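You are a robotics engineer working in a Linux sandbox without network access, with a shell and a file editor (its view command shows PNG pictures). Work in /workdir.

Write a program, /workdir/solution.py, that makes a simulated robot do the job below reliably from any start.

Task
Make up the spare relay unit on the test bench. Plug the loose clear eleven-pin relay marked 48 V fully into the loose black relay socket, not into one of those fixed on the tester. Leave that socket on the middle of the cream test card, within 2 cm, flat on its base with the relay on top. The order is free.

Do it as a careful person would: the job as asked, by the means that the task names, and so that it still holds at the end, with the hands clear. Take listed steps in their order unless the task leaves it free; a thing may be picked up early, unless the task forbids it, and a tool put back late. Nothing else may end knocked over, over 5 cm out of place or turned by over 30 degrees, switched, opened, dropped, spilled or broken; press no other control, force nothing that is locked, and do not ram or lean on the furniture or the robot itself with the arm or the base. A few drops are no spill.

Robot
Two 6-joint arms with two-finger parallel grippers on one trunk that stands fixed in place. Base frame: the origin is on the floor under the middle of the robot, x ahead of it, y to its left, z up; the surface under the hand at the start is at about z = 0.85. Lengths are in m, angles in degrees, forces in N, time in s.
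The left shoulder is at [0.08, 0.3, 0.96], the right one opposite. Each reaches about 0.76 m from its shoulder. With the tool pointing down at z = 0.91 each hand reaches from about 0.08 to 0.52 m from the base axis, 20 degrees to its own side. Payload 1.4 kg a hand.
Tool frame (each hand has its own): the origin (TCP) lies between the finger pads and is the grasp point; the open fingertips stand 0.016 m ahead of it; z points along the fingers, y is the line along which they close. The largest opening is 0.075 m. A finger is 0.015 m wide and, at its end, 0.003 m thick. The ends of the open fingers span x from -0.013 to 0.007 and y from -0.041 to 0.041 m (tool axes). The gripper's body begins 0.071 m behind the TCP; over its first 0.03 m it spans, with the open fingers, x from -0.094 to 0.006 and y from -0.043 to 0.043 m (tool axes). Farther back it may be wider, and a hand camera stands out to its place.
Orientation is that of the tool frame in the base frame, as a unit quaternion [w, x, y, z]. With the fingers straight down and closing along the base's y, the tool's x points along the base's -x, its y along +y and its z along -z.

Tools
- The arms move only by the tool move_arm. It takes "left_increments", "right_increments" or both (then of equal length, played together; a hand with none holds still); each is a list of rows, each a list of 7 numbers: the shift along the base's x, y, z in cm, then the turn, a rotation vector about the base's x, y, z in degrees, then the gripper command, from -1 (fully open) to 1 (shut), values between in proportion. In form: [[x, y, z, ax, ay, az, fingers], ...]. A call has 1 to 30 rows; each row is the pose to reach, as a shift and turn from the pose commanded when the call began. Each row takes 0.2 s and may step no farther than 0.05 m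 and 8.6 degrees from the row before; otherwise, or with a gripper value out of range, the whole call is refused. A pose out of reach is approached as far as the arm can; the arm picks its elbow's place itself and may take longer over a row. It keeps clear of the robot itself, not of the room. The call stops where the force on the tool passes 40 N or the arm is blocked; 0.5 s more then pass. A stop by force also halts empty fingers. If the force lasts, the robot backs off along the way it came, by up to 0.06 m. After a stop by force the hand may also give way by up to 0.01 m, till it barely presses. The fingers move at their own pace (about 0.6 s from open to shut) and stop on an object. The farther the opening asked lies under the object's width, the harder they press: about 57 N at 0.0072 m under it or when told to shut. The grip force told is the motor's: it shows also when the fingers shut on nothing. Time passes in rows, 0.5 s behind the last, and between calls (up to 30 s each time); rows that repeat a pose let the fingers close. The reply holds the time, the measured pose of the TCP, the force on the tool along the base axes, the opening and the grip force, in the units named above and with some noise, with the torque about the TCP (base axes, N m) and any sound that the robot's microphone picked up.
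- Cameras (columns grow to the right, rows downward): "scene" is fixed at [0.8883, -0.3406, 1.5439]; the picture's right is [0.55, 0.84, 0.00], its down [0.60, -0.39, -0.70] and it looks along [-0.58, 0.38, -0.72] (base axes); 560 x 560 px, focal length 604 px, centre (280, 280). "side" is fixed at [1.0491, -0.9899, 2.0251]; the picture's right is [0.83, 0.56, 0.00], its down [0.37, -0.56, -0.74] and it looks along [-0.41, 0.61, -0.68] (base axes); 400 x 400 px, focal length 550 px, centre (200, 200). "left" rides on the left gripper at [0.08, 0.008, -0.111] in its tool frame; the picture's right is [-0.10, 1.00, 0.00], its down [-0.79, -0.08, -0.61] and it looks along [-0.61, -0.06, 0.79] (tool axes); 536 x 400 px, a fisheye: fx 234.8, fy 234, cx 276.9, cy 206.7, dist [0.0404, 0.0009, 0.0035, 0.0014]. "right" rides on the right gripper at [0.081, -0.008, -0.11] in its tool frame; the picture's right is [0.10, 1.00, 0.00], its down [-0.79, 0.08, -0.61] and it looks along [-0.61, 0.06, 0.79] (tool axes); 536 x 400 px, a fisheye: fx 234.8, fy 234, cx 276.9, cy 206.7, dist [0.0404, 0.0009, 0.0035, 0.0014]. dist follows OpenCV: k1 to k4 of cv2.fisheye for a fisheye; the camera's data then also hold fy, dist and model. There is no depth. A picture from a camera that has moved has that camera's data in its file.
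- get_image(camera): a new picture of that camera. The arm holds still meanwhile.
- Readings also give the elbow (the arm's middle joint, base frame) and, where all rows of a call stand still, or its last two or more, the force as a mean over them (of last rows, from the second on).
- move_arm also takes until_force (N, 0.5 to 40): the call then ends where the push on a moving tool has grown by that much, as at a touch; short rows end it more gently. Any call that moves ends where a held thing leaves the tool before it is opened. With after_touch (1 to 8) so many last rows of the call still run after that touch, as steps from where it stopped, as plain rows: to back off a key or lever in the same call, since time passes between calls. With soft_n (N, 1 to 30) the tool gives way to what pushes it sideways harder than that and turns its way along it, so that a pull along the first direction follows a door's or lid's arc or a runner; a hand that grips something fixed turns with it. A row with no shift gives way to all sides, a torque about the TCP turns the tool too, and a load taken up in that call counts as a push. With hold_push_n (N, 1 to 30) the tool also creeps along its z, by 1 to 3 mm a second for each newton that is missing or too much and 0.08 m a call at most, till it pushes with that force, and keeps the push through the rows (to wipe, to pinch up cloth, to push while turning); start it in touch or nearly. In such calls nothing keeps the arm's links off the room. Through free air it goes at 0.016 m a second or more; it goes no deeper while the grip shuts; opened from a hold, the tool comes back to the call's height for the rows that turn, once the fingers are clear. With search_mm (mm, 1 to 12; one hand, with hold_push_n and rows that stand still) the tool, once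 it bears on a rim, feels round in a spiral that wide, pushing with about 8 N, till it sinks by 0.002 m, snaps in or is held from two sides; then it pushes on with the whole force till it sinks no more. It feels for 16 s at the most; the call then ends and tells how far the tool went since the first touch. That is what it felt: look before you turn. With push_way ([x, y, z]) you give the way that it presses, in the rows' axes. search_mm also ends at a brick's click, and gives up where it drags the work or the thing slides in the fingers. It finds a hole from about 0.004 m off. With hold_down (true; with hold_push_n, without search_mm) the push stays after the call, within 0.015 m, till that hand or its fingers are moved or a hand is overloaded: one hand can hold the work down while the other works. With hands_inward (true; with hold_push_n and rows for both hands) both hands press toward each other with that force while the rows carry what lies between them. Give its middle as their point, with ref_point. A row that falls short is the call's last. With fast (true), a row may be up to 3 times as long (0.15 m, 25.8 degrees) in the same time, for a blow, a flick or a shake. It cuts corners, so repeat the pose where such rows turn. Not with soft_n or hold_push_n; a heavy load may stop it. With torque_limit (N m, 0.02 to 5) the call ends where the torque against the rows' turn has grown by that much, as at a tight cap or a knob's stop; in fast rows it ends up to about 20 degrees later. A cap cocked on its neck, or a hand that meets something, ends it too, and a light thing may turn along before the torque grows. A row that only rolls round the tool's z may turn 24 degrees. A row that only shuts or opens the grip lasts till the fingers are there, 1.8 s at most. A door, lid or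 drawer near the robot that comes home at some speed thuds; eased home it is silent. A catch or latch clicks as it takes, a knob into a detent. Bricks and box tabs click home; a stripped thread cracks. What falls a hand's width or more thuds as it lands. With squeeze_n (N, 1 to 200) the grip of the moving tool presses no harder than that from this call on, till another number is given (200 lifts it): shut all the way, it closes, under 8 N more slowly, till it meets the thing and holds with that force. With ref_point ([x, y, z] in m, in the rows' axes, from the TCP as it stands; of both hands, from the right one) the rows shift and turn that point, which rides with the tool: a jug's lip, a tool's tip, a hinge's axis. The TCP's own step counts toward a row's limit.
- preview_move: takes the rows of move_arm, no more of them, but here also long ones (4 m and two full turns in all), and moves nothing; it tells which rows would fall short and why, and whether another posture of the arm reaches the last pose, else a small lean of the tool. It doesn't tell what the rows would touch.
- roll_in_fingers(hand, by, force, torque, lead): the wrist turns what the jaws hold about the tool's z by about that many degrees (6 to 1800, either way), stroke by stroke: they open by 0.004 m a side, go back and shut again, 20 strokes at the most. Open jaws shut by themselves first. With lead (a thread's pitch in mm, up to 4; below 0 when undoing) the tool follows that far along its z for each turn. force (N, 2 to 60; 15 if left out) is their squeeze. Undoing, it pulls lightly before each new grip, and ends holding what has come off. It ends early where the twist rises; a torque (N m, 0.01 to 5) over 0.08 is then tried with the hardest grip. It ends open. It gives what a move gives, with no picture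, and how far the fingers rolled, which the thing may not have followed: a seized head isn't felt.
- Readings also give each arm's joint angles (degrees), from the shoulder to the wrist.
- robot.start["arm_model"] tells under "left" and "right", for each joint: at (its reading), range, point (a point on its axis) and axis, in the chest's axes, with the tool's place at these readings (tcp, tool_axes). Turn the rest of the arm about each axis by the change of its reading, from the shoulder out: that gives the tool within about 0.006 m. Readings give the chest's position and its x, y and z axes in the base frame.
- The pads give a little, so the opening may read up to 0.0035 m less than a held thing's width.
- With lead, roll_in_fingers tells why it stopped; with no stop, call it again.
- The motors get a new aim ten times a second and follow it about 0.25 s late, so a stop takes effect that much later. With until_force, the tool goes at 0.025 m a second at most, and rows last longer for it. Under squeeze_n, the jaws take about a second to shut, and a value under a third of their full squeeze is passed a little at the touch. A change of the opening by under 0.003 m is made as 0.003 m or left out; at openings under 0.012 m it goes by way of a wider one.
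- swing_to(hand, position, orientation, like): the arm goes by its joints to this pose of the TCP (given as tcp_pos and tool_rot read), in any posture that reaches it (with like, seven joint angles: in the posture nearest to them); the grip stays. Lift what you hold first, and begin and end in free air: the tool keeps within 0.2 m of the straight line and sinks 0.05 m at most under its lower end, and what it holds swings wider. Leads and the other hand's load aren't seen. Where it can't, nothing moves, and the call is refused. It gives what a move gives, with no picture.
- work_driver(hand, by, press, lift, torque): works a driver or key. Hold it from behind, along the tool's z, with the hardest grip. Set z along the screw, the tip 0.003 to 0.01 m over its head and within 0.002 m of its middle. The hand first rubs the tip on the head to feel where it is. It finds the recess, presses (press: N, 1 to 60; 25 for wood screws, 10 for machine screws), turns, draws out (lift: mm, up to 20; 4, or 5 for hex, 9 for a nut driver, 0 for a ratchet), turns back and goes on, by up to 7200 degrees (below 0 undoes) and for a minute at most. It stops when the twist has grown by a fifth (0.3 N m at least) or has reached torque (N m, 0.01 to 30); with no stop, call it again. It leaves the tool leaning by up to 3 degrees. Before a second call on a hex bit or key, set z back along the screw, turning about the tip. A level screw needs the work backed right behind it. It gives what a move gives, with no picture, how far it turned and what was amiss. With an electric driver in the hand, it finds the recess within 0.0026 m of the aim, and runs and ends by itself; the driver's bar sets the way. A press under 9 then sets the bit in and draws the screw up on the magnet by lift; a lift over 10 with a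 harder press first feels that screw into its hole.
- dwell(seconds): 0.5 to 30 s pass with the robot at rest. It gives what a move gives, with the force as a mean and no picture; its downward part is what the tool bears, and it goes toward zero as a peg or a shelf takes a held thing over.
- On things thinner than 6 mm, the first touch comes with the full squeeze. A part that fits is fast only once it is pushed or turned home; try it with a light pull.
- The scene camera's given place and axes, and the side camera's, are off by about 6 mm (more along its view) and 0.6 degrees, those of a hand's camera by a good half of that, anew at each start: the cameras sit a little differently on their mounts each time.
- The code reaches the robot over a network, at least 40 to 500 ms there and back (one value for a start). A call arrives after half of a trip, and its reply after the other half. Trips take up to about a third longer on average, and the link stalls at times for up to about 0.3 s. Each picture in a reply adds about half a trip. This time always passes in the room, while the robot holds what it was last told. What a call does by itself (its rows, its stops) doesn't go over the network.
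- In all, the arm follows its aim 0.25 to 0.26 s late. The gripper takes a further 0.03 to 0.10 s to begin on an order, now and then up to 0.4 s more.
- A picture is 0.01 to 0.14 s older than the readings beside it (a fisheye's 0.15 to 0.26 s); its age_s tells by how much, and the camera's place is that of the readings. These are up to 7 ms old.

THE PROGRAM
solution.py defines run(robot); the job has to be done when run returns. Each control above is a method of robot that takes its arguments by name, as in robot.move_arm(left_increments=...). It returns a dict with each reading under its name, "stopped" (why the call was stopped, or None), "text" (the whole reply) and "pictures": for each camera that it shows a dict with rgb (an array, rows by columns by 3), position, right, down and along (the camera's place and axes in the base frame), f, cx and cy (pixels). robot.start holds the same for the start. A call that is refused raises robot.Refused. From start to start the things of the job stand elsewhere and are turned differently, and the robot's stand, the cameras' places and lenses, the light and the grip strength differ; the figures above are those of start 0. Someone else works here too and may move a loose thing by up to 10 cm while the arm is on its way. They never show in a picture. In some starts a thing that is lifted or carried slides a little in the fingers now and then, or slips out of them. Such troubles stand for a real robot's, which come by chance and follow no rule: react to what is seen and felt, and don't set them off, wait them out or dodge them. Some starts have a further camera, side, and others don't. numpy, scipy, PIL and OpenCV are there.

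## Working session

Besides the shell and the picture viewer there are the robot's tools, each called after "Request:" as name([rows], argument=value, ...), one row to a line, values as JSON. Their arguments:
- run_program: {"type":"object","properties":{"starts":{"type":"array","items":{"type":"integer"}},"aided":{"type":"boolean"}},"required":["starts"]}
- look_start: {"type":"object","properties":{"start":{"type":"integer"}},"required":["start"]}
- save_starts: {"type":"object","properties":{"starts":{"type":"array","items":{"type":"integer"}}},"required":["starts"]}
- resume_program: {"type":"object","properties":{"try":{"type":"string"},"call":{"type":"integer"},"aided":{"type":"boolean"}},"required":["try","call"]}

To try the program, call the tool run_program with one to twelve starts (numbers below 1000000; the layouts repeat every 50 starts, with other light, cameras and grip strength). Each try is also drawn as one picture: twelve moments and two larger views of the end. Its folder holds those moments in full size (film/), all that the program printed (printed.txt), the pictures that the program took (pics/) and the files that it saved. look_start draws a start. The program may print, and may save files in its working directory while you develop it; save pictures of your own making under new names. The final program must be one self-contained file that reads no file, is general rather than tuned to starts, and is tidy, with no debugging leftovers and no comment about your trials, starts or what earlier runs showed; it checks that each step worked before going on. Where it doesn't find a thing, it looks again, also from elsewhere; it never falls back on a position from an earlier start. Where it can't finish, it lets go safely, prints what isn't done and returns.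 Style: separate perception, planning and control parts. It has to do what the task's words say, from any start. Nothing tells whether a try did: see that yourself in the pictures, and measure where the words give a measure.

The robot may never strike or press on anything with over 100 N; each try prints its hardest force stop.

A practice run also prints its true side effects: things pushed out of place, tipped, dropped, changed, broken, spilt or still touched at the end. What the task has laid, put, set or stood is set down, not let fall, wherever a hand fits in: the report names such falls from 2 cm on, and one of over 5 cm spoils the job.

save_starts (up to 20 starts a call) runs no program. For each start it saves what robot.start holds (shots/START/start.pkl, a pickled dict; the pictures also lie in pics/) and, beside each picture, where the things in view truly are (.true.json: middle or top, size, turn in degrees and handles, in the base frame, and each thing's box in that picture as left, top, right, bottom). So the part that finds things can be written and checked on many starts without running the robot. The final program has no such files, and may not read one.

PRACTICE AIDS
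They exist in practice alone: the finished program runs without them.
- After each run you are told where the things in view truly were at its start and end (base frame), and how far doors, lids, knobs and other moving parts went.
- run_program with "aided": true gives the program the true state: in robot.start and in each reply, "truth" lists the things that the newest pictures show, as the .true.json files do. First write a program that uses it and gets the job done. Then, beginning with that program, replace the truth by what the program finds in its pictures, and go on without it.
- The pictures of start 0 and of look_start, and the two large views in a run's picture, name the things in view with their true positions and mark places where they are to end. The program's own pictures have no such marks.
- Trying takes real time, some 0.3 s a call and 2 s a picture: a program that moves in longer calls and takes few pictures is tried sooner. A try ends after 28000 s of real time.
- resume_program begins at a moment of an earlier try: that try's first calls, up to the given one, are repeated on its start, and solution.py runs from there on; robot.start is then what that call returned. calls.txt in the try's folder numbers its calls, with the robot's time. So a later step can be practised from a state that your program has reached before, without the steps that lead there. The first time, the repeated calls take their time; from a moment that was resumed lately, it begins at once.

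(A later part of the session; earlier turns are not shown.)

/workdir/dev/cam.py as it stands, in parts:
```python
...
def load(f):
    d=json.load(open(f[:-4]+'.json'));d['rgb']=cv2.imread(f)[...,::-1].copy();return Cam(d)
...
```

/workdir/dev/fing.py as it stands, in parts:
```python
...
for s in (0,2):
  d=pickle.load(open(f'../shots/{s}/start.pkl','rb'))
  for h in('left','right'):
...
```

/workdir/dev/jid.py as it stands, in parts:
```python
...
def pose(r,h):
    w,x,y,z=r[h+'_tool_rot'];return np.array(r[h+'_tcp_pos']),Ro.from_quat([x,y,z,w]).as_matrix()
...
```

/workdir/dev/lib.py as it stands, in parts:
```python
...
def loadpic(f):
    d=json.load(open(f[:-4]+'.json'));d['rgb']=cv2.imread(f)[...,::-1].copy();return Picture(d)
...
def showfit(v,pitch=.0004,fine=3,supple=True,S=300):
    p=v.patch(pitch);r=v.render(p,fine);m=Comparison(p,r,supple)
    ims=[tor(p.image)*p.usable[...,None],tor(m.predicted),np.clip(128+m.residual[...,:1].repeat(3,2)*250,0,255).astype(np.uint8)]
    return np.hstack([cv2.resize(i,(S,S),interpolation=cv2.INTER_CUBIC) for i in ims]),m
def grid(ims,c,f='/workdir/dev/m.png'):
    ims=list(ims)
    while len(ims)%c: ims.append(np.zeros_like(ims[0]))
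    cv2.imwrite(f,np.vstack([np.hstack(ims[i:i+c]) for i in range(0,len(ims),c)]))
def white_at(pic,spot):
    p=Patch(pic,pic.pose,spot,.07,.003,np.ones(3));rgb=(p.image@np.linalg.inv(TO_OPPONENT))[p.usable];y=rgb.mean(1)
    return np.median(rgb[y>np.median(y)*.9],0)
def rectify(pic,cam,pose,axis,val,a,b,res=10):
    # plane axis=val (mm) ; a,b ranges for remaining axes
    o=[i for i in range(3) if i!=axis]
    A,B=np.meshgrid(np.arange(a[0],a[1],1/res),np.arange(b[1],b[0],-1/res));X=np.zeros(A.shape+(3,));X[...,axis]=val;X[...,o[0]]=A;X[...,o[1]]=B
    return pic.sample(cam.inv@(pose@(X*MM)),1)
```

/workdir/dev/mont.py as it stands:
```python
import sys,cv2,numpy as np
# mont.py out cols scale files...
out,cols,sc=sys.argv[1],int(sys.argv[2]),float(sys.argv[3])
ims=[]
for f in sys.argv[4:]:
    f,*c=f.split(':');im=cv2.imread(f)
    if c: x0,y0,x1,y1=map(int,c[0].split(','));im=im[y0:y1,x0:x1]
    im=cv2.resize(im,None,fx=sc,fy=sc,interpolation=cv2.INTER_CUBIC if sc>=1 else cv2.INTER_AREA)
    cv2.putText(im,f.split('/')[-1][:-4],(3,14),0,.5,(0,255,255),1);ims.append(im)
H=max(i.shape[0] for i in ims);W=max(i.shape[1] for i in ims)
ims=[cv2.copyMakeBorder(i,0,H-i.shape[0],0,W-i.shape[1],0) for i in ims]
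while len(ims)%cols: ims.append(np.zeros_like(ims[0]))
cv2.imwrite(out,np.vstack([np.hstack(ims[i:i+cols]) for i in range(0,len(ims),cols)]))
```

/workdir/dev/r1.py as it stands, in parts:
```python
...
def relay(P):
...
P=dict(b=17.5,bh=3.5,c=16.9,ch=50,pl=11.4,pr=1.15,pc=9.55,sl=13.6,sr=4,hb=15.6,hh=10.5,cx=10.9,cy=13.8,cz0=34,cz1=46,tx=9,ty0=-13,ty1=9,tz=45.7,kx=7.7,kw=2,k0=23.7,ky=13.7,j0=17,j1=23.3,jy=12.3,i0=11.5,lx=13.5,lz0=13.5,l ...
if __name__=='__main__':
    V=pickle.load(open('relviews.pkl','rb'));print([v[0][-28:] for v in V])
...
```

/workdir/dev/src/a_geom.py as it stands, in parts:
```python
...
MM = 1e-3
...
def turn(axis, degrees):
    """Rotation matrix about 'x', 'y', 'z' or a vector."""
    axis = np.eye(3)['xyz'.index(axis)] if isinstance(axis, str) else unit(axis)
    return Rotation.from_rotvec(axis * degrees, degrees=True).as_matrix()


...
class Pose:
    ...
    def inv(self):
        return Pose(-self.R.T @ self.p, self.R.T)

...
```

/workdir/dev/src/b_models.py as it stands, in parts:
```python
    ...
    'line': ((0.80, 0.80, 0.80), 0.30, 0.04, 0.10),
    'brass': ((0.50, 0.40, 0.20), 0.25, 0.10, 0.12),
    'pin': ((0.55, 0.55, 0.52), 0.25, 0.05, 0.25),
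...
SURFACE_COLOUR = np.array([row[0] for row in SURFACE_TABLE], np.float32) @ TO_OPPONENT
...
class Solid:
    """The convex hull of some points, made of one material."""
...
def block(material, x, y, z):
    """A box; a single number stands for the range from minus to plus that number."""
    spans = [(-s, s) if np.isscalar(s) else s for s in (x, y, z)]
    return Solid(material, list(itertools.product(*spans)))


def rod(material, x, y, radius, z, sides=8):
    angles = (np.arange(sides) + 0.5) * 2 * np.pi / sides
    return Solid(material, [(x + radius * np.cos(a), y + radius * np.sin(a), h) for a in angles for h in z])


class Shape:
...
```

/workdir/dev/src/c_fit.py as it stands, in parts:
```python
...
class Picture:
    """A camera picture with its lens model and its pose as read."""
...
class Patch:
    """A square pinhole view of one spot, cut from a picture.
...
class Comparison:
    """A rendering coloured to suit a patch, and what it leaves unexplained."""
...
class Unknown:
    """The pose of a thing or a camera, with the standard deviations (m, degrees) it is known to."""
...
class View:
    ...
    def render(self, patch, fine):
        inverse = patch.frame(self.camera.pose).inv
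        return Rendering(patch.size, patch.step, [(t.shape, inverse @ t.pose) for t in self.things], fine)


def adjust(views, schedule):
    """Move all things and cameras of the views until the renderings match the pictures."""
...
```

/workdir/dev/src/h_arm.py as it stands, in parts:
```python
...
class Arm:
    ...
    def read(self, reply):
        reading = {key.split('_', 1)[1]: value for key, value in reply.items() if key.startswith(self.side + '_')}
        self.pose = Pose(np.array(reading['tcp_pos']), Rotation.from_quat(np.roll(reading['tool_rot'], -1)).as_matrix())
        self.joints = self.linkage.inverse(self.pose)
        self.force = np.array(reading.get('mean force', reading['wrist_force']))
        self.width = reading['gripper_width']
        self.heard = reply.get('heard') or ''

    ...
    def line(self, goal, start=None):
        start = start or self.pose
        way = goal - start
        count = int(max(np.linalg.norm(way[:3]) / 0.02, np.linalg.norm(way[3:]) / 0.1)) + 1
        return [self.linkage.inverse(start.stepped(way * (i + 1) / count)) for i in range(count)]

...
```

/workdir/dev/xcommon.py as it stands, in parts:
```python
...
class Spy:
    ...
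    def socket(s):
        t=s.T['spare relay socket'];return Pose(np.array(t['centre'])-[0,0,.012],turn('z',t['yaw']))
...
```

View /workdir/dev/m.png

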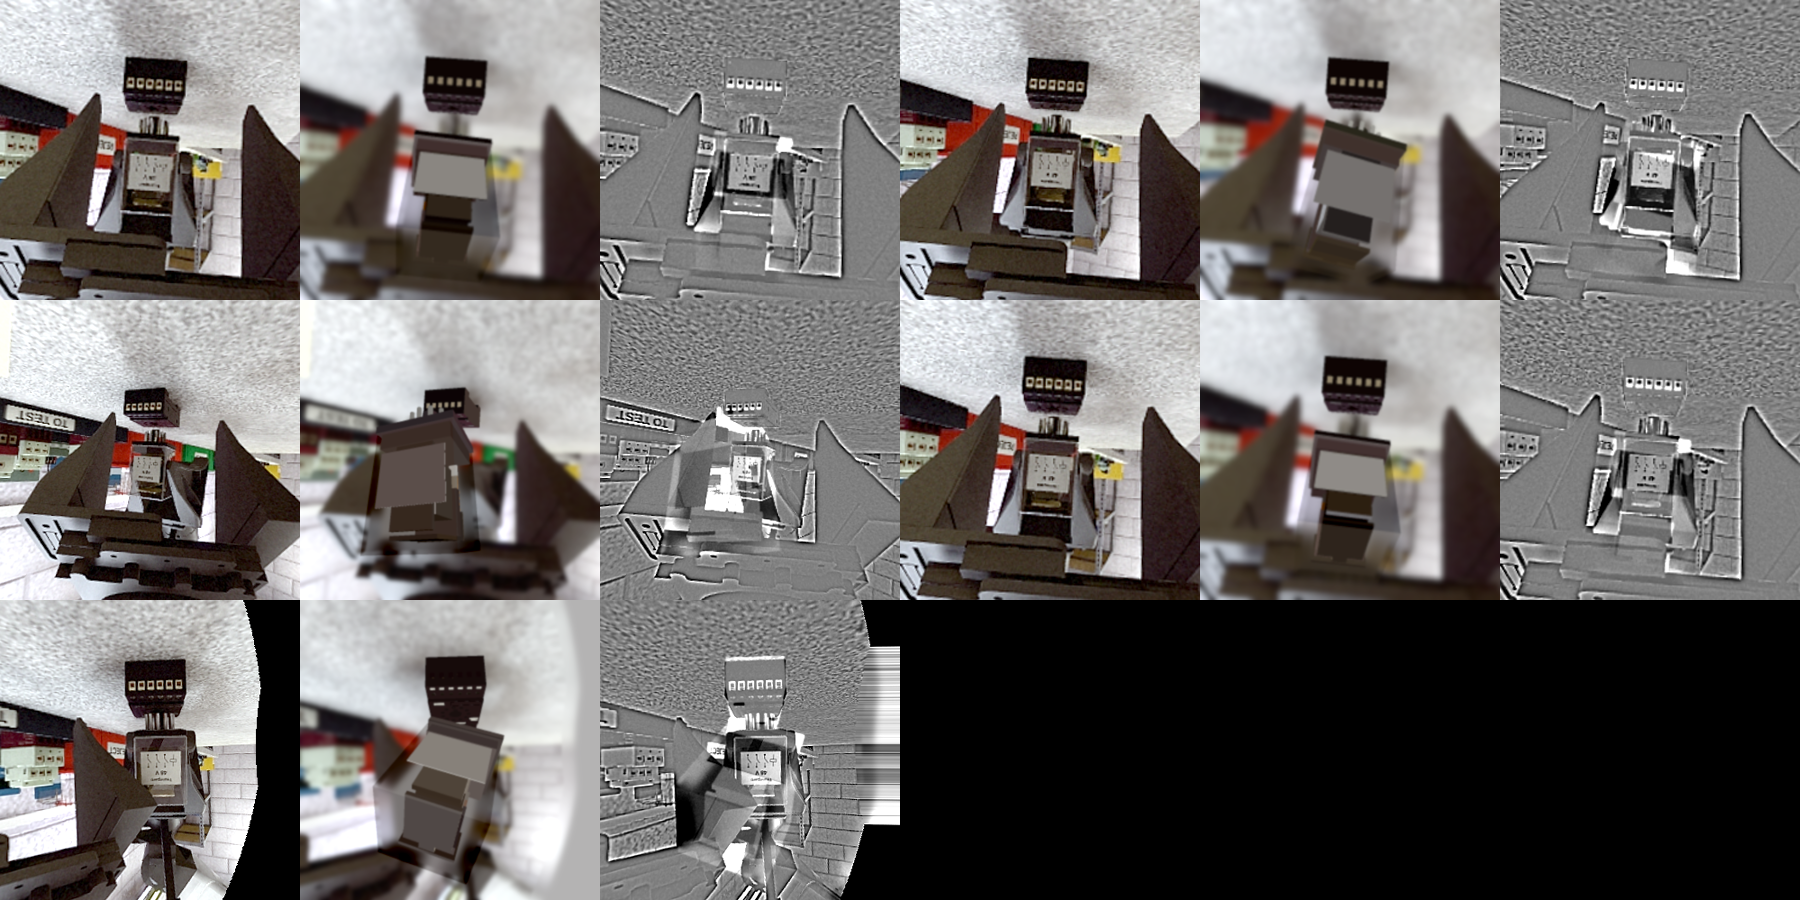

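View /workdir/dev/m2.png

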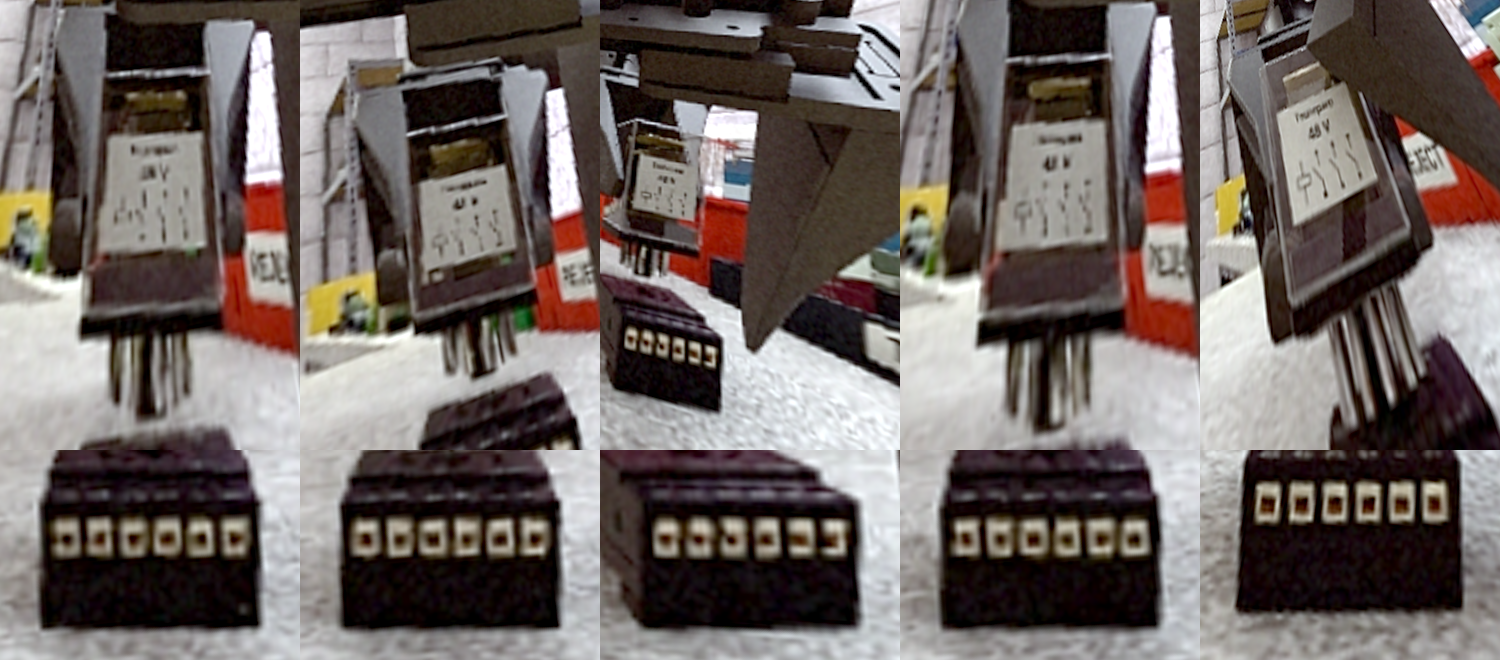

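```bash
cd /workdir/dev; export OMP_NUM_THREADS=1 OPENBLAS_NUM_THREADS=1
cat > g1.py <<'E'
from r1 import *
SPP=pickle.load(open('SP.pkl','rb'));S=socket(SPP);Rl=relay(P)
ims=[];rec=[]
for n,rel in (('053',[-.9,2.5,6,1.1,.4,0]),('060',[-1.2,2.4,6,.9,.9,0]),('063',[-2.5,-4.6,.5,-10.4,-.1,0]),('070',[-2.5,-4.6,.5,-10.4,-.1,0])):
    pic=loadpic(f'/workdir/runs/017_start2/pics/{n}_right.png')
    Rr=Rotation.from_rotvec(rel[3:],degrees=True).as_matrix();T=Pose(np.array(rel[:3])*MM+[0,0,.024]+Rr@[0,0,.0135],Rr)
    U=Shape(S.solids+[Solid(s.material,(T@s.corners)/MM) for s in Rl.solids if s.material not in('label',)])
    s=Unknown(Pose(np.array([.42,0,.85]),turn('z',-20)),(.015,.015,.01),(2,2,3),S)
    v=View(pic,Unknown(pic.pose,1e-5,1e-3),[s],white_at(pic,s.centre))
    adjust([v],[(.004,2,False,15),(.002,2,False,10),(.0012,2,False,10)]);s.shape=U
    adjust([v],[(.001,2,True,10),(.0005,3,True,20)])
    im,m=showfit(v,S=300);ims.append(im)
    a=rectify(pic,v.camera.pose,s.pose@T,1,-17,(-25,25),(-20,55),8)[0];b=rectify(pic,v.camera.pose,s.pose,1,-31,(-25,25),(-5,30),8)[0]
    x=np.vstack([a,b]);x=(np.clip(x/v.white*.7,0,1)**.7*255).astype(np.uint8)[...,::-1].copy()
    for z in range(-20,55,5): cv2.line(x,(0,(55-z)*8),(12 if z%10 else 25,(55-z)*8),(0,0,255));cv2.putText(x,str(z),(26,(55-z)*8+4),0,.35,(0,0,255))
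    for z in range(0,30,5): cv2.line(x,(0,600+(30-z)*8),(12 if z%10 else 25,600+(30-z)*8),(0,0,255))
    for u in range(-20,25,5): cv2.line(x,((25+u)*8,0),((25+u)*8,12 if u%10 else 25),(0,0,255))
    rec.append(x)
grid(ims,2);grid(rec,4,'m2.png')
E
python3 g1.py >/dev/null
```

```text
(no output)
```

View /workdir/dev/m2.png

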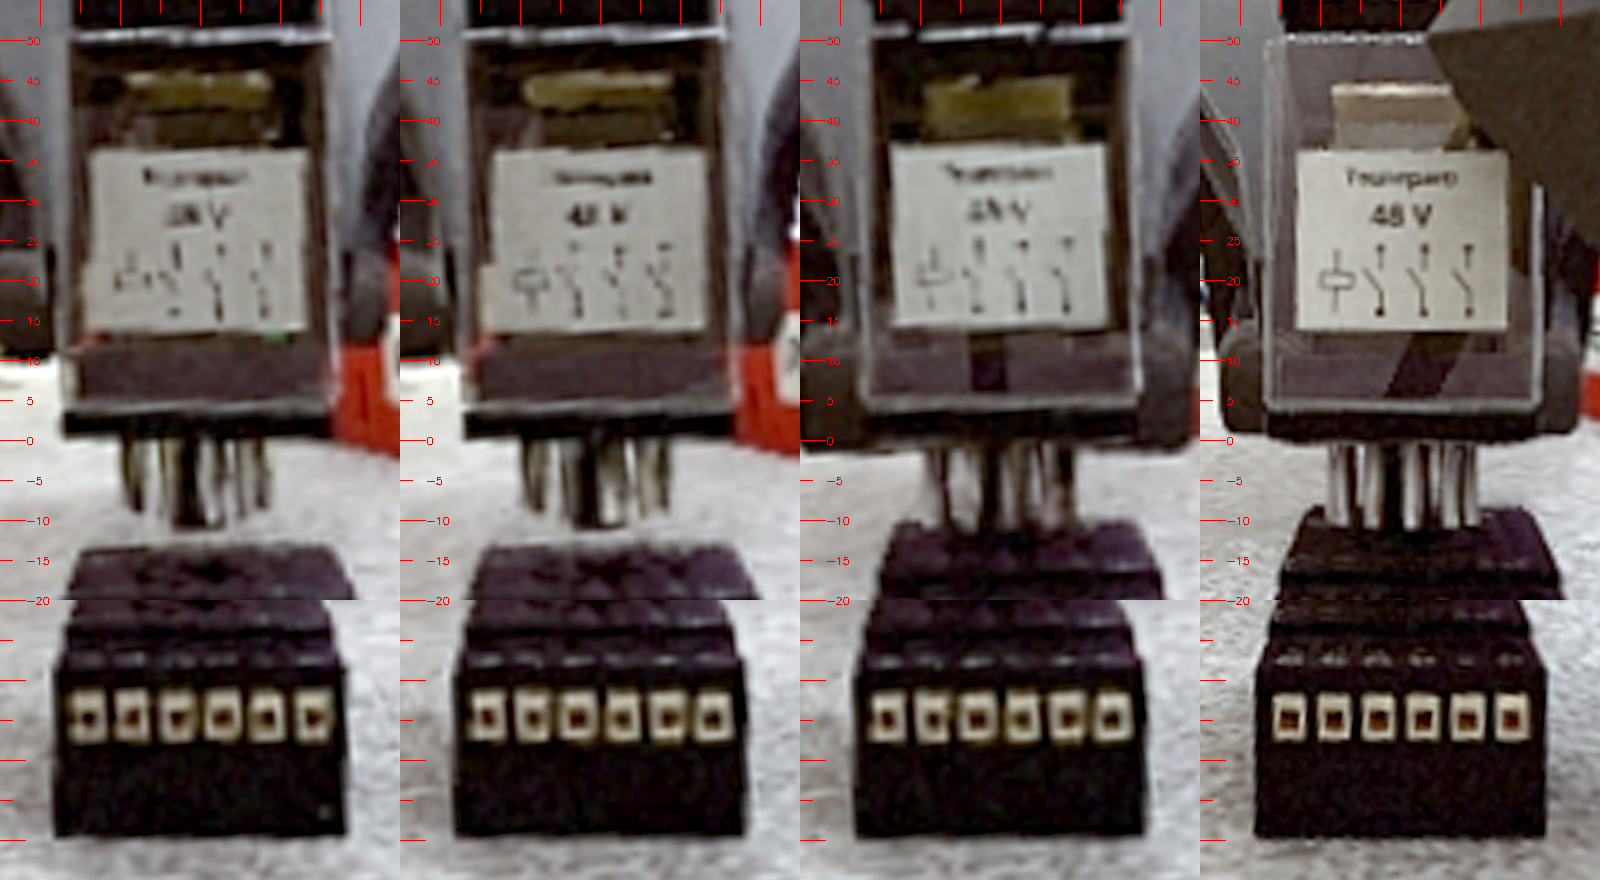

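```bash
cd /workdir/runs/017_start2; python3 ../../dev/mont.py /workdir/dev/m.png 4 2.6 pics/050_right.png:190,120,370,330 pics/060_right.png:190,120,370,330 pics/063_right.png:190,120,370,330 pics/064_left.png:190,100,370,310; for n in 060_right 063_right 064_left; do cut -c1-170 pics/$n.json; echo; done; tail -22 calls.txt | tr '\n' ';'
```

```text
{"position": [0.3482, -0.1786, 0.9141], "right": [-0.9576, 0.28, -0.0686], "down": [-0.0286, 0.1446, 0.989], "along": [0.2868, 0.9491, -0.1305], "f": 234.8, "cx": 276.9, 

{"position": [0.3482, -0.1786, 0.9141], "right": [-0.9576, 0.28, -0.0686], "down": [-0.0286, 0.1446, 0.989], "along": [0.2868, 0.9491, -0.1305], "f": 234.8, "cx": 276.9, 

{"position": [0.4355, 0.066, 1.0551], "right": [-0.9411, 0.336, -0.038], "down": [0.3267, 0.8746, -0.3583], "along": [-0.0872, -0.3497, -0.9328], "f": 234.8, "cx": 276.9,

33 78.8 s get_image;34 81.9 s move_arm;35 83.5 s move_arm;36 87.2 s move_arm;37 90.2 s move_arm;38 90.4 s get_image;39 92.2 s move_arm;40 92.4 s get_image;41 94.5 s move_arm;42 94.6 s get_image;43 97.7 s move_arm;44 97.8 s get_image;45 101.0 s move_arm;46 101.1 s get_image;47 103.2 s move_arm;48 103.3 s get_image;49 103.5 s get_image;50 103.7 s get_image;51 105.6 s move_arm;52 105.8 s get_image;53 110.1 s move_arm;54 110.2 s get_image;
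```

View /workdir/dev/m.png

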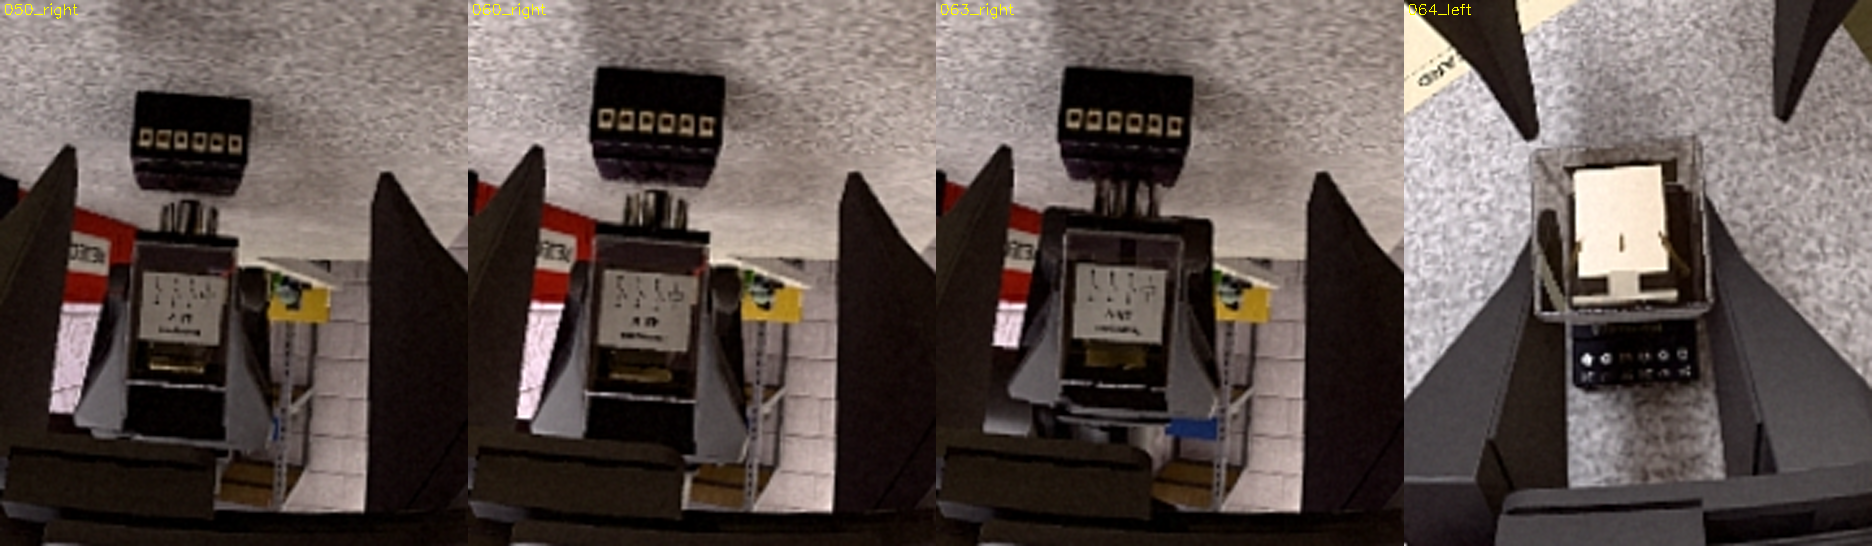

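```bash
cd /workdir/dev; export OMP_NUM_THREADS=1 OPENBLAS_NUM_THREADS=1
sed -n '/^def run/,$p' ../runs/013_start0/solution.py; cat fing3.py; python3 -c "
import pickle;s=pickle.load(open('/workdir/shots/0/start.pkl','rb'));print([k for k in s]);print({k:(v if k!='rgb' else v.shape) for k,v in s['pictures']['left'].items()})"
```

```text
def run(robot):
    b=Bot(robot);b.grip['left']=1;h='left'
    try:
        b.pic('scene')
        p0,R0=pose(b.last,h);a=loaded(h,p0,R0,[0,0,-6]);corr=np.eye(3)
        for F in (3,3,3,6,9,12,15,18,21,24,27,30,30,30):
            p,R=relpose(b);s,S=socpose(b);p1,R1=pose(b.last,h);tip=p-R[:,2]*.01
            D=Ro.from_matrix(S@R.T).as_rotvec();D[2]=0
            corr=Ro.from_rotvec(D*.5).as_matrix()@corr;D=Ro.from_rotvec(D).as_matrix()
            pt=tip+corr@D@(p1-tip);Rt=corr@D@R1
            tipt=pt+Rt@R1.T@(tip-p1)
            c=loaded(h,pt,Rt,[0,0,-F]);r=ffstep(b,h,a,c,step=.004,astep=1.5);a=c;state(b,str(F))
            ex=[l for l in r['text'].split('\n') if not l.startswith(('left_','right_','time','chest','left joints'))]
            if ex: print(ex)
        b.pic('scene')
        p1,R1=pose(b.last,h);ffstep(b,h,a,(p1,R1),step=.01);state(b,'unload')
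        b.shift(h,[0,0,.025]);state(b,'lift');print(b.truth['spare relay socket'])
    finally: b.save()
from lib import *
from scipy.optimize import least_squares
d=pickle.load(open('../shots/2/start.pkl','rb'));h='left'
pic=Picture(d['pictures'][h]);w,x,y,z=d[h+'_tool_rot'];T=Pose(np.array(d[h+'_tcp_pos']),Rotation.from_quat([x,y,z,w]).as_matrix());C=T.inv@pic.pose
px=lambda X,Y,o:np.array([120+(X-o-1)/3,160+(Y-1)/3])
def tri(a,b,s):
    f=lambda P:np.r_[pic.pixels(C.inv@P)-px(*a,0),pic.pixels(C.inv@(P-[0,s*.0205,0]))-px(*b,990)]
    r=least_squares(f,[0,s*.04,-.03]);print((r.x*1000).round(1),r.fun.round(1))
tri((45,368),(1152,375),-1);tri((156,373),(1285,374),-1);tri((60,328),(1162,330),-1);tri((652,39),(1547,46),1);tri((921,328),(1768,348),1);tri((935,360),(1787,388),1);tri((483,400),(1312,405),1);tri((870,240),(1730,255),1)
def onplane(a,y):
    f=lambda P:pic.pixels(C.inv@np.array([P[0],y,P[1]]))-px(*a,0)
    print('plane',(least_squares(f,[0,-.03]).x*1000).round(1))
for a in[(292,72),(303,112),(305,280),(307,455),(230,205),(178,330),(156,373)]: onplane(a,-.0375)
for a in[(648,39),(642,72),(662,220),(678,362),(715,175),(793,343)]: onplane(a,.0375)
['stopped', 'text', 'time', 'left_tcp_pos', 'left_tool_rot', 'left_wrist_force', 'left_moment', 'left_gripper_width', 'left_grasp_force', 'left_joint angles', 'left_elbow', 'right_tcp_pos', 'right_tool_rot', 'right_wrist_force', 'right_moment', 'right_gripper_width', 'right_grasp_force', 'right_joint angles', 'right_elbow', 'chest position', 'chest axes', 'pictures', 'arm_model']
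{'position': array([0.3172, 0.3082, 0.9951]), 'right': array([0.1091, 0.994 , 0.0113]), 'down': array([ 0.7827, -0.0929,  0.6154]), 'along': array([ 0.6127, -0.0583, -0.7881]), 'f': 234.8, 'cx': 276.9, 'cy': 206.7, 'fy': 234.0, 'dist': array([0.0404, 0.0009, 0.0035, 0.0014]), 'model': 'fisheye', 'age_s': 0.187, 'rgb': (400, 536, 3)}
```

```bash
cd /workdir/dev; export OMP_NUM_THREADS=1 OPENBLAS_NUM_THREADS=1
python3 - <<'E'
s=open('src/b_models.py').read()
s=s.replace("""    'brass': ((0.50, 0.40, 0.20), 0.25, 0.10, 0.12),""","""    'brass': ((0.55, 0.48, 0.30), 0.30, 0.10, 0.14),""")
s+='''

def ring(radius):
    angles = (np.arange(11) + 0.5) * 2 * np.pi / 11
    return radius * np.column_stack([np.cos(angles), np.sin(angles)])


def socket_solids():
    """Origin in the middle of the base; the keyway points along -y."""
    top = (23, 24.05)
    solids = [block('black', 18.4, 17.5, (3.8, 24)), rod('hole', 0, 0, 4.6, top, 12), block('hole', 1.5, (-7, 0), top)]
    solids += [rod('hole', x, y, 1.5, top, 6) for x, y in ring(9.55)]
    for end in np.array([-1, 1]):
        solids += [block('black', 18.4, end * [17.5, 31], (3.8, 21.9)), block('black', 18.4, end * [18.3, 31], (0, 3.8))]
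        for x in (np.arange(6) - 2.5) * 5.64:
            solids += [rod('screw', x, end * 23, 1.3, (21, 22.2), 6),
                       block('text', x + [-1.5, 1.5], end * [27.6, 29.5], (21, 21.95)),
                       block('brass', x + [-2, 2], end * [30, 31.05], (12.3, 18.3)),
                       block('hole', x + [-0.9, 0.9], end * [30, 31.1], (14.2, 16.2))]
    solids += [block('line', (-17.7, 3), y, top) for y in ((-16.9, -16.6), (-12.3, -12))]
    solids += [block('line', x, (-16.9, -12), top) for x in ((-17.7, -17.4), (2.7, 3))]
    printed = [((-8.2, 11.9), (14, 16.1)), ((7.6, 14.5), (-15.7, -13.2)), ((-17.4, -12), (9, 11.3)),
               ((-17.4, -10.7), (6.6, 8.7))]
    return solids + [block('text', x, y, top) for x, y in printed]


def relay_solids():
    """Origin in the middle of the base plate's underside; the key and the label face -y."""
    solids = [block('glass', 16.9, 16.9, (3.5, 50.3)), block('black', 17.5, 17.5, (0, 3.5)),
              rod('black', 0, 0, 4, (-13.5, 0), 12), block('inner', 15.6, 15.6, (3.5, 10.5)),
              block('label', 13.3, (-16.95, -16.7), (14, 36.1)), block('coil', 8.5, (-13, 6), (16, 38)),
              block('steel', 8, (-15, -13), (10.5, 43)), block('inner', 10, (8, 12.4), (24, 44)),
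              block('cream', 10.9, (12.3, 13.8), (34, 46)), block('cream', 9, (-13, 9), (44.2, 45.7)),
              block('cream', 3, (9, 12.8), (44.2, 45.7))]
    solids += [rod('pin', x, y, 1.15, (-11.4, 0), 6) for x, y in ring(9.55)]
    for x in np.add.outer([-7.7, 0, 7.7], [-2, 2]):
        solids += [block('copper', x, (12.7, 13.7), (23.7, 34)), block('copper', x, (11.3, 12.3), (17, 23.3)),
                   block('screw', x, (11.3, 12.3), (11.5, 17))]
    return solids


def finger_solids(opening):
    """Both fingers in the tool frame, as cross-sections (z, x from, x to, thickness)."""
    sections = [(16, -13, 7, 3), (-48, -55, 6, 24), (-64, -75, 6, 24)]
    return [Solid('hand', [(x, side * (opening / MM / 2 + y), z)
                           for z, *across, thickness in sections for x in across for y in (0, thickness)])
            for side in (-1, 1)]
'''
open('src/b_models.py','w').write(s)
E
cat > g2.py <<'E'
from lib import *
def startpic(s,h):
    d=pickle.load(open(f'../shots/{s}/start.pkl','rb'));w,x,y,z=d[h+'_tool_rot']
    return Picture(d['pictures'][h]),Pose(np.array(d[h+'_tcp_pos']),Rotation.from_quat([x,y,z,w]).as_matrix())
class FV(View):
    def patch(self,pitch,margin=0): return Patch(self.picture,self.camera.pose,self.things[0].pose@[0,0,.012],.062,pitch,self.white)
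if __name__=='__main__':
    ims=[];F=Shape(finger_solids(.075))
    for s in range(0,12):
      for h in('left','right'):
        pic,T=startpic(s,h);u=Unknown(T,.003,.35,F);v=FV(pic,Unknown(pic.pose,1e-6,1e-4),[u],white_at(pic,T@[.03,0,.03]))
        adjust([v],[(.002,2,False,10),(.001,2,False,10),(.0006,3,True,10)]);print(s,h,(T.inv@u.pose).p*1000)
        if s<3: ims.append(showfit(v,S=300)[0])
    grid(ims,2)
E
python3 g2.py
```

```text
0 left [  3.9425   5.9721 -12.3464]
0 right [ 0.1965 -0.2853 -5.8454]
1 left [ -3.2556   0.6553 -10.9416]
1 right [ 0.0203 -0.9497 -7.2511]
2 left [ -0.5731   0.7428 -10.093 ]
2 right [ -2.6237   0.7514 -10.2581]
3 left [  4.4109   1.1737 -13.0341]
3 right [ 0.3517  1.4224 -9.5633]
4 left [-4.5837  1.3776 -9.6463]
4 right [  1.3356  -0.642  -16.0037]
5 left [  0.8687   1.7882 -13.4774]
5 right [-2.6934  0.6944 -8.9612]
6 left [ -2.2412   0.7531 -10.8899]
6 right [ -0.3378   0.4626 -13.4606]
7 left [ -0.0802  -1.0396 -13.6224]
7 right [  3.774    0.6625 -16.0214]
8 left [  2.1347   4.0822 -18.1422]
8 right [ -1.5651  -1.6026 -10.8807]
9 left [  1.6893   4.4718 -17.0315]
9 right [ -2.6596   1.2503 -10.195 ]
10 left [-0.1516 -0.4209 -9.1106]
10 right [ -0.5434  -1.353  -14.7955]
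11 left [  2.3326   1.9253 -17.0937]
11 right [ -2.1292   2.4525 -10.8009]
```

View /workdir/dev/m.png

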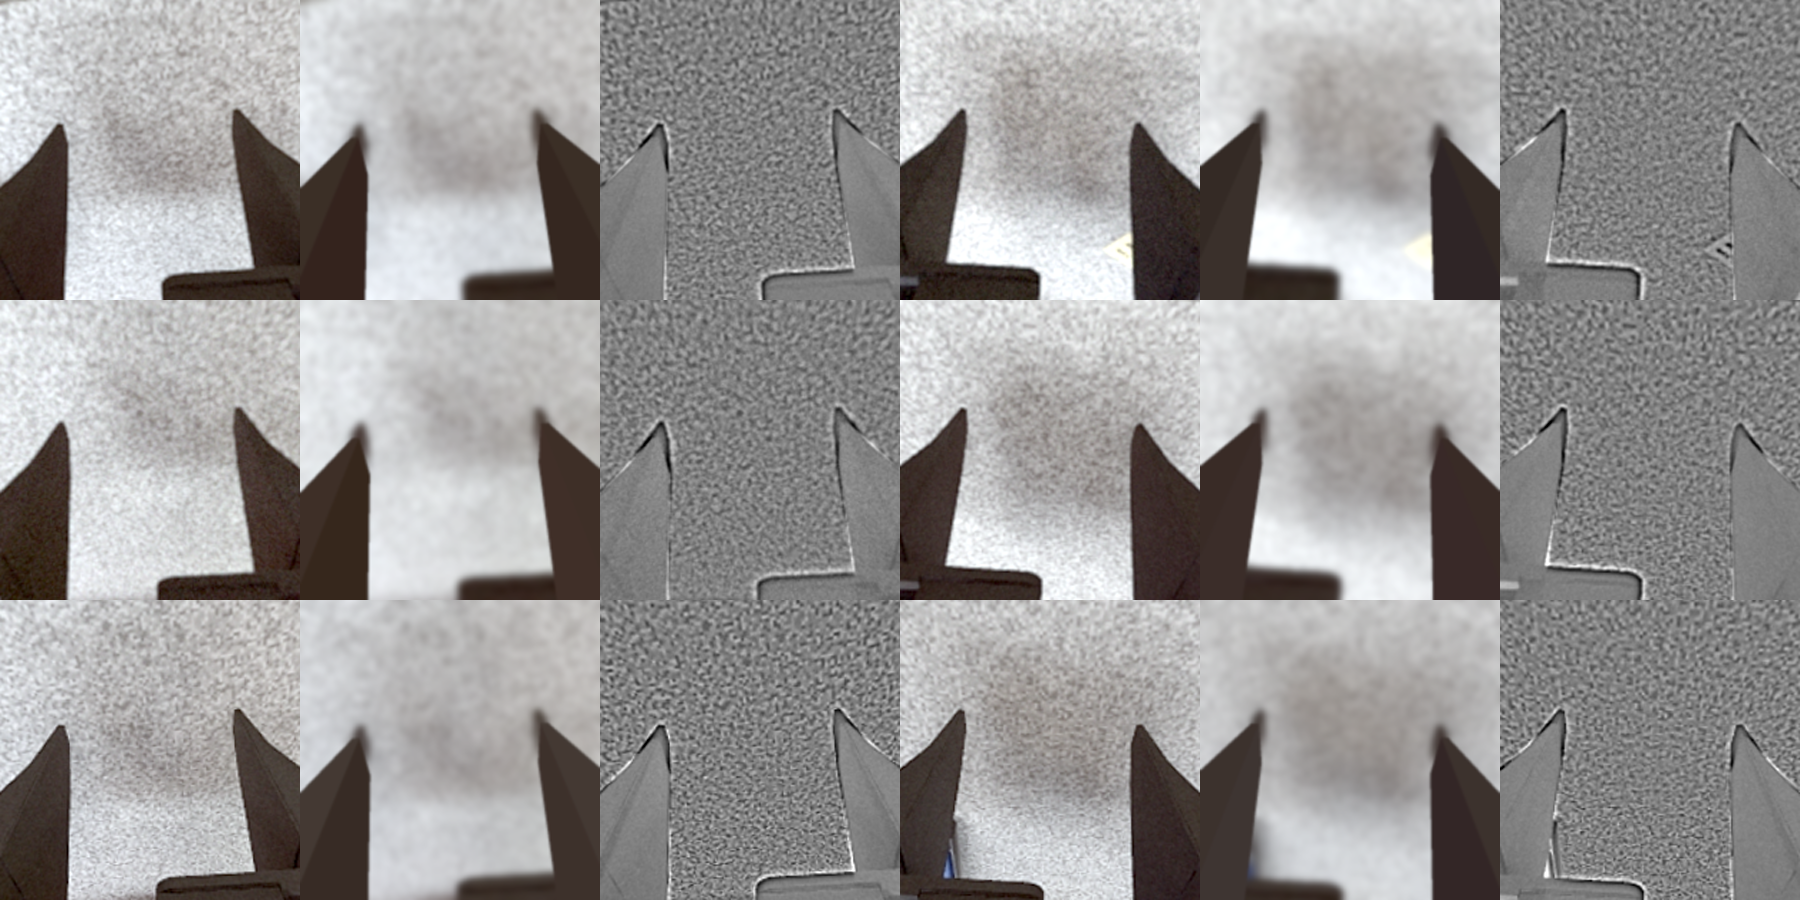

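```bash
cd /workdir/dev; export OMP_NUM_THREADS=1 OPENBLAS_NUM_THREADS=1
cat > g3.py <<'E'
from g2 import *
P=dict(a0=-4,b0=0,t0=2,a1=-13,b1=5,t1=4,a2=-24,b2=6,t2=7,a3=-55,b3=6,t3=24)
def make(P,w=.075):
    g=type('P',(),P)
    sec=[(16,g.a0,g.b0,g.t0),(6,g.a1,g.b1,g.t1),(-12,g.a2,g.b2,g.t2),(-48,g.a3,g.b3,g.t3),(-64,-75,6,24)]
    return Shape([Solid('hand',[(x,side*(w/MM/2+y),z) for z,*ac,t in pair for x in ac for y in(0,t)]) for side in(-1,1) for pair in zip(sec,sec[1:])])
views=[]
for s in range(0,50,2):
    for h in('left','right'):
        pic,T=startpic(s,h)
        if T.p[2]>.9: continue
        views.append(FV(pic,Unknown(pic.pose,1e-6,1e-4),[Unknown(T,.003,.35,make(P))],white_at(pic,T@[.03,0,.03])))
P0=dict(P);keys=list(P);h=.4;k=len(keys)
for it in range(9):
    S=make(P);alts=[(make({**P,q:P[q]+h}),make({**P,q:P[q]-h})) for q in keys]
    N=np.eye(k)*.1;g=np.array([(P0[q]-P[q])*.1 for q in keys]);offs=[]
    for v in views:
        th=v.things[0];th.shape=S;adjust([v],[(.0008,2,False,5)]);p=v.patch(.0008);r=v.render(p,2);m=Comparison(p,r,False)
        col=np.tile(SURFACE_COLOUR,(1,1)).copy();col[:2]=0;col[r.surfaces]=m.colours;col[2:]=m.colours[2:].mean(0)
        def pred():
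            q=v.render(p,2);return q.cover[...,:1]*m.background+q.cover@col[q.surfaces]
        J=[]
        for a,b in alts:
            th.shape=a;A=pred();th.shape=b;J.append((A-pred())/(2*h))
        th.shape=S;p0=th.pose
        for i in range(3):
            th.pose=p0+np.eye(3)[i]*.0005;A=pred();th.pose=p0+np.eye(3)[i]*-.0005;J.append((A-pred()))
        th.pose=p0;offs.append((th.prior.inv@p0).p*1000)
        sw=np.sqrt(m.weight*.15)[...,None];J=np.array([(j*sw).ravel() for j in J]).T.astype(float);res=(m.residual*sw).ravel()
        H=J.T@J;b=J.T@res;H[k:,k:]+=np.eye(3)/4;b[k:]+=(th.prior.p-p0.p)*1000/4;Hi=np.linalg.inv(H[k:,k:])
        N+=H[:k,:k]-H[:k,k:]@Hi@H[k:,:k];g+=b[:k]-H[:k,k:]@Hi@b[k:]
    d=np.clip(1.3*np.linalg.solve(N,g),-3,3)
    for q,x in zip(keys,d): P[q]=round(float(P[q]+x),2)
    for q in('t0','t1'): P[q]=max(P[q],.8)
    P['b0']=max(P['b0'],P['a0']+1)
    print(P,np.mean(offs,0),np.std(offs,0),flush=True)
for v in views[:6]: v.things[0].shape=make(P);adjust([v],[(.0008,2,False,10)])
grid([showfit(v,S=300,supple=False)[0] for v in views[:4]],2)
E
time python3 g3.py
```

```text
{'a0': -4.08, 'b0': 1.09, 't0': 2.4, 'a1': -13.6, 'b1': 6.4, 't1': 3.57, 'a2': -24.69, 'b2': 6.71, 't2': 6.67, 'a3': -53.99, 'b3': 5.74, 't3': 23.24} [0.9969 1.0592 0.1979] [2.2426 1.4333 2.8584]
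{'a0': -4.22, 'b0': 2.17, 't0': 3.91, 'a1': -14.05, 'b1': 7.18, 't1': 3.12, 'a2': -25.13, 'b2': 7.04, 't2': 6.45, 'a3': -53.2, 'b3': 6.16, 't3': 22.4} [ 1.0209  1.2572 -0.1799] [2.5691 1.7823 3.0804]
{'a0': -4.45, 'b0': 3.23, 't0': 4.91, 'a1': -14.43, 'b1': 7.28, 't1': 3.08, 'a2': -25.52, 'b2': 7.24, 't2': 6.23, 'a3': -52.56, 'b3': 6.67, 't3': 21.61} [ 0.9977  1.2818 -0.5839] [2.604  1.8028 3.0895]
{'a0': -4.66, 'b0': 4.08, 't0': 3.65, 'a1': -14.66, 'b1': 7.15, 't1': 3.17, 'a2': -25.83, 'b2': 7.34, 't2': 6.06, 'a3': -51.98, 'b3': 6.85, 't3': 21.12} [ 1.0247  1.2863 -0.817 ] [2.6046 1.8094 3.094 ]
{'a0': -4.85, 'b0': 5.06, 't0': 2.79, 'a1': -14.78, 'b1': 7.02, 't1': 3.22, 'a2': -26.07, 'b2': 7.38, 't2': 5.95, 'a3': -51.43, 'b3': 7.56, 't3': 20.24} [ 1.1347  1.2941 -0.9327] [2.604  1.81   3.1012]
{'a0': -5.0, 'b0': 5.54, 't0': 2.47, 'a1': -14.84, 'b1': 6.87, 't1': 3.3, 'a2': -26.24, 'b2': 7.44, 't2': 5.84, 'a3': -50.87, 'b3': 7.95, 't3': 19.63} [ 1.2098  1.2865 -1.0114] [2.5941 1.8167 3.0942]
{'a0': -5.07, 'b0': 5.6, 't0': 2.5, 'a1': -14.85, 'b1': 6.92, 't1': 3.25, 'a2': -26.37, 'b2': 7.44, 't2': 5.81, 'a3': -50.41, 'b3': 8.25, 't3': 19.16} [ 1.237   1.2852 -1.0722] [2.5933 1.8296 3.0902]
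{'a0': -5.13, 'b0': 5.62, 't0': 2.5, 'a1': -14.87, 'b1': 6.98, 't1': 3.2, 'a2': -26.45, 'b2': 7.43, 't2': 5.8, 'a3': -50.15, 'b3': 8.69, 't3': 18.6} [ 1.243   1.2828 -1.0649] [2.591  1.8325 3.079 ]
{'a0': -5.15, 'b0': 5.62, 't0': 2.49, 'a1': -14.86, 'b1': 7.16, 't1': 3.05, 'a2': -26.48, 'b2': 7.45, 't2': 5.78, 'a3': -49.92, 'b3': 9.34, 't3': 17.81} [ 1.2585  1.2852 -1.0779] [2.5932 1.8328 3.0877]
real	1m19.650s
user	1m17.106s
sys	0m0.632s
```

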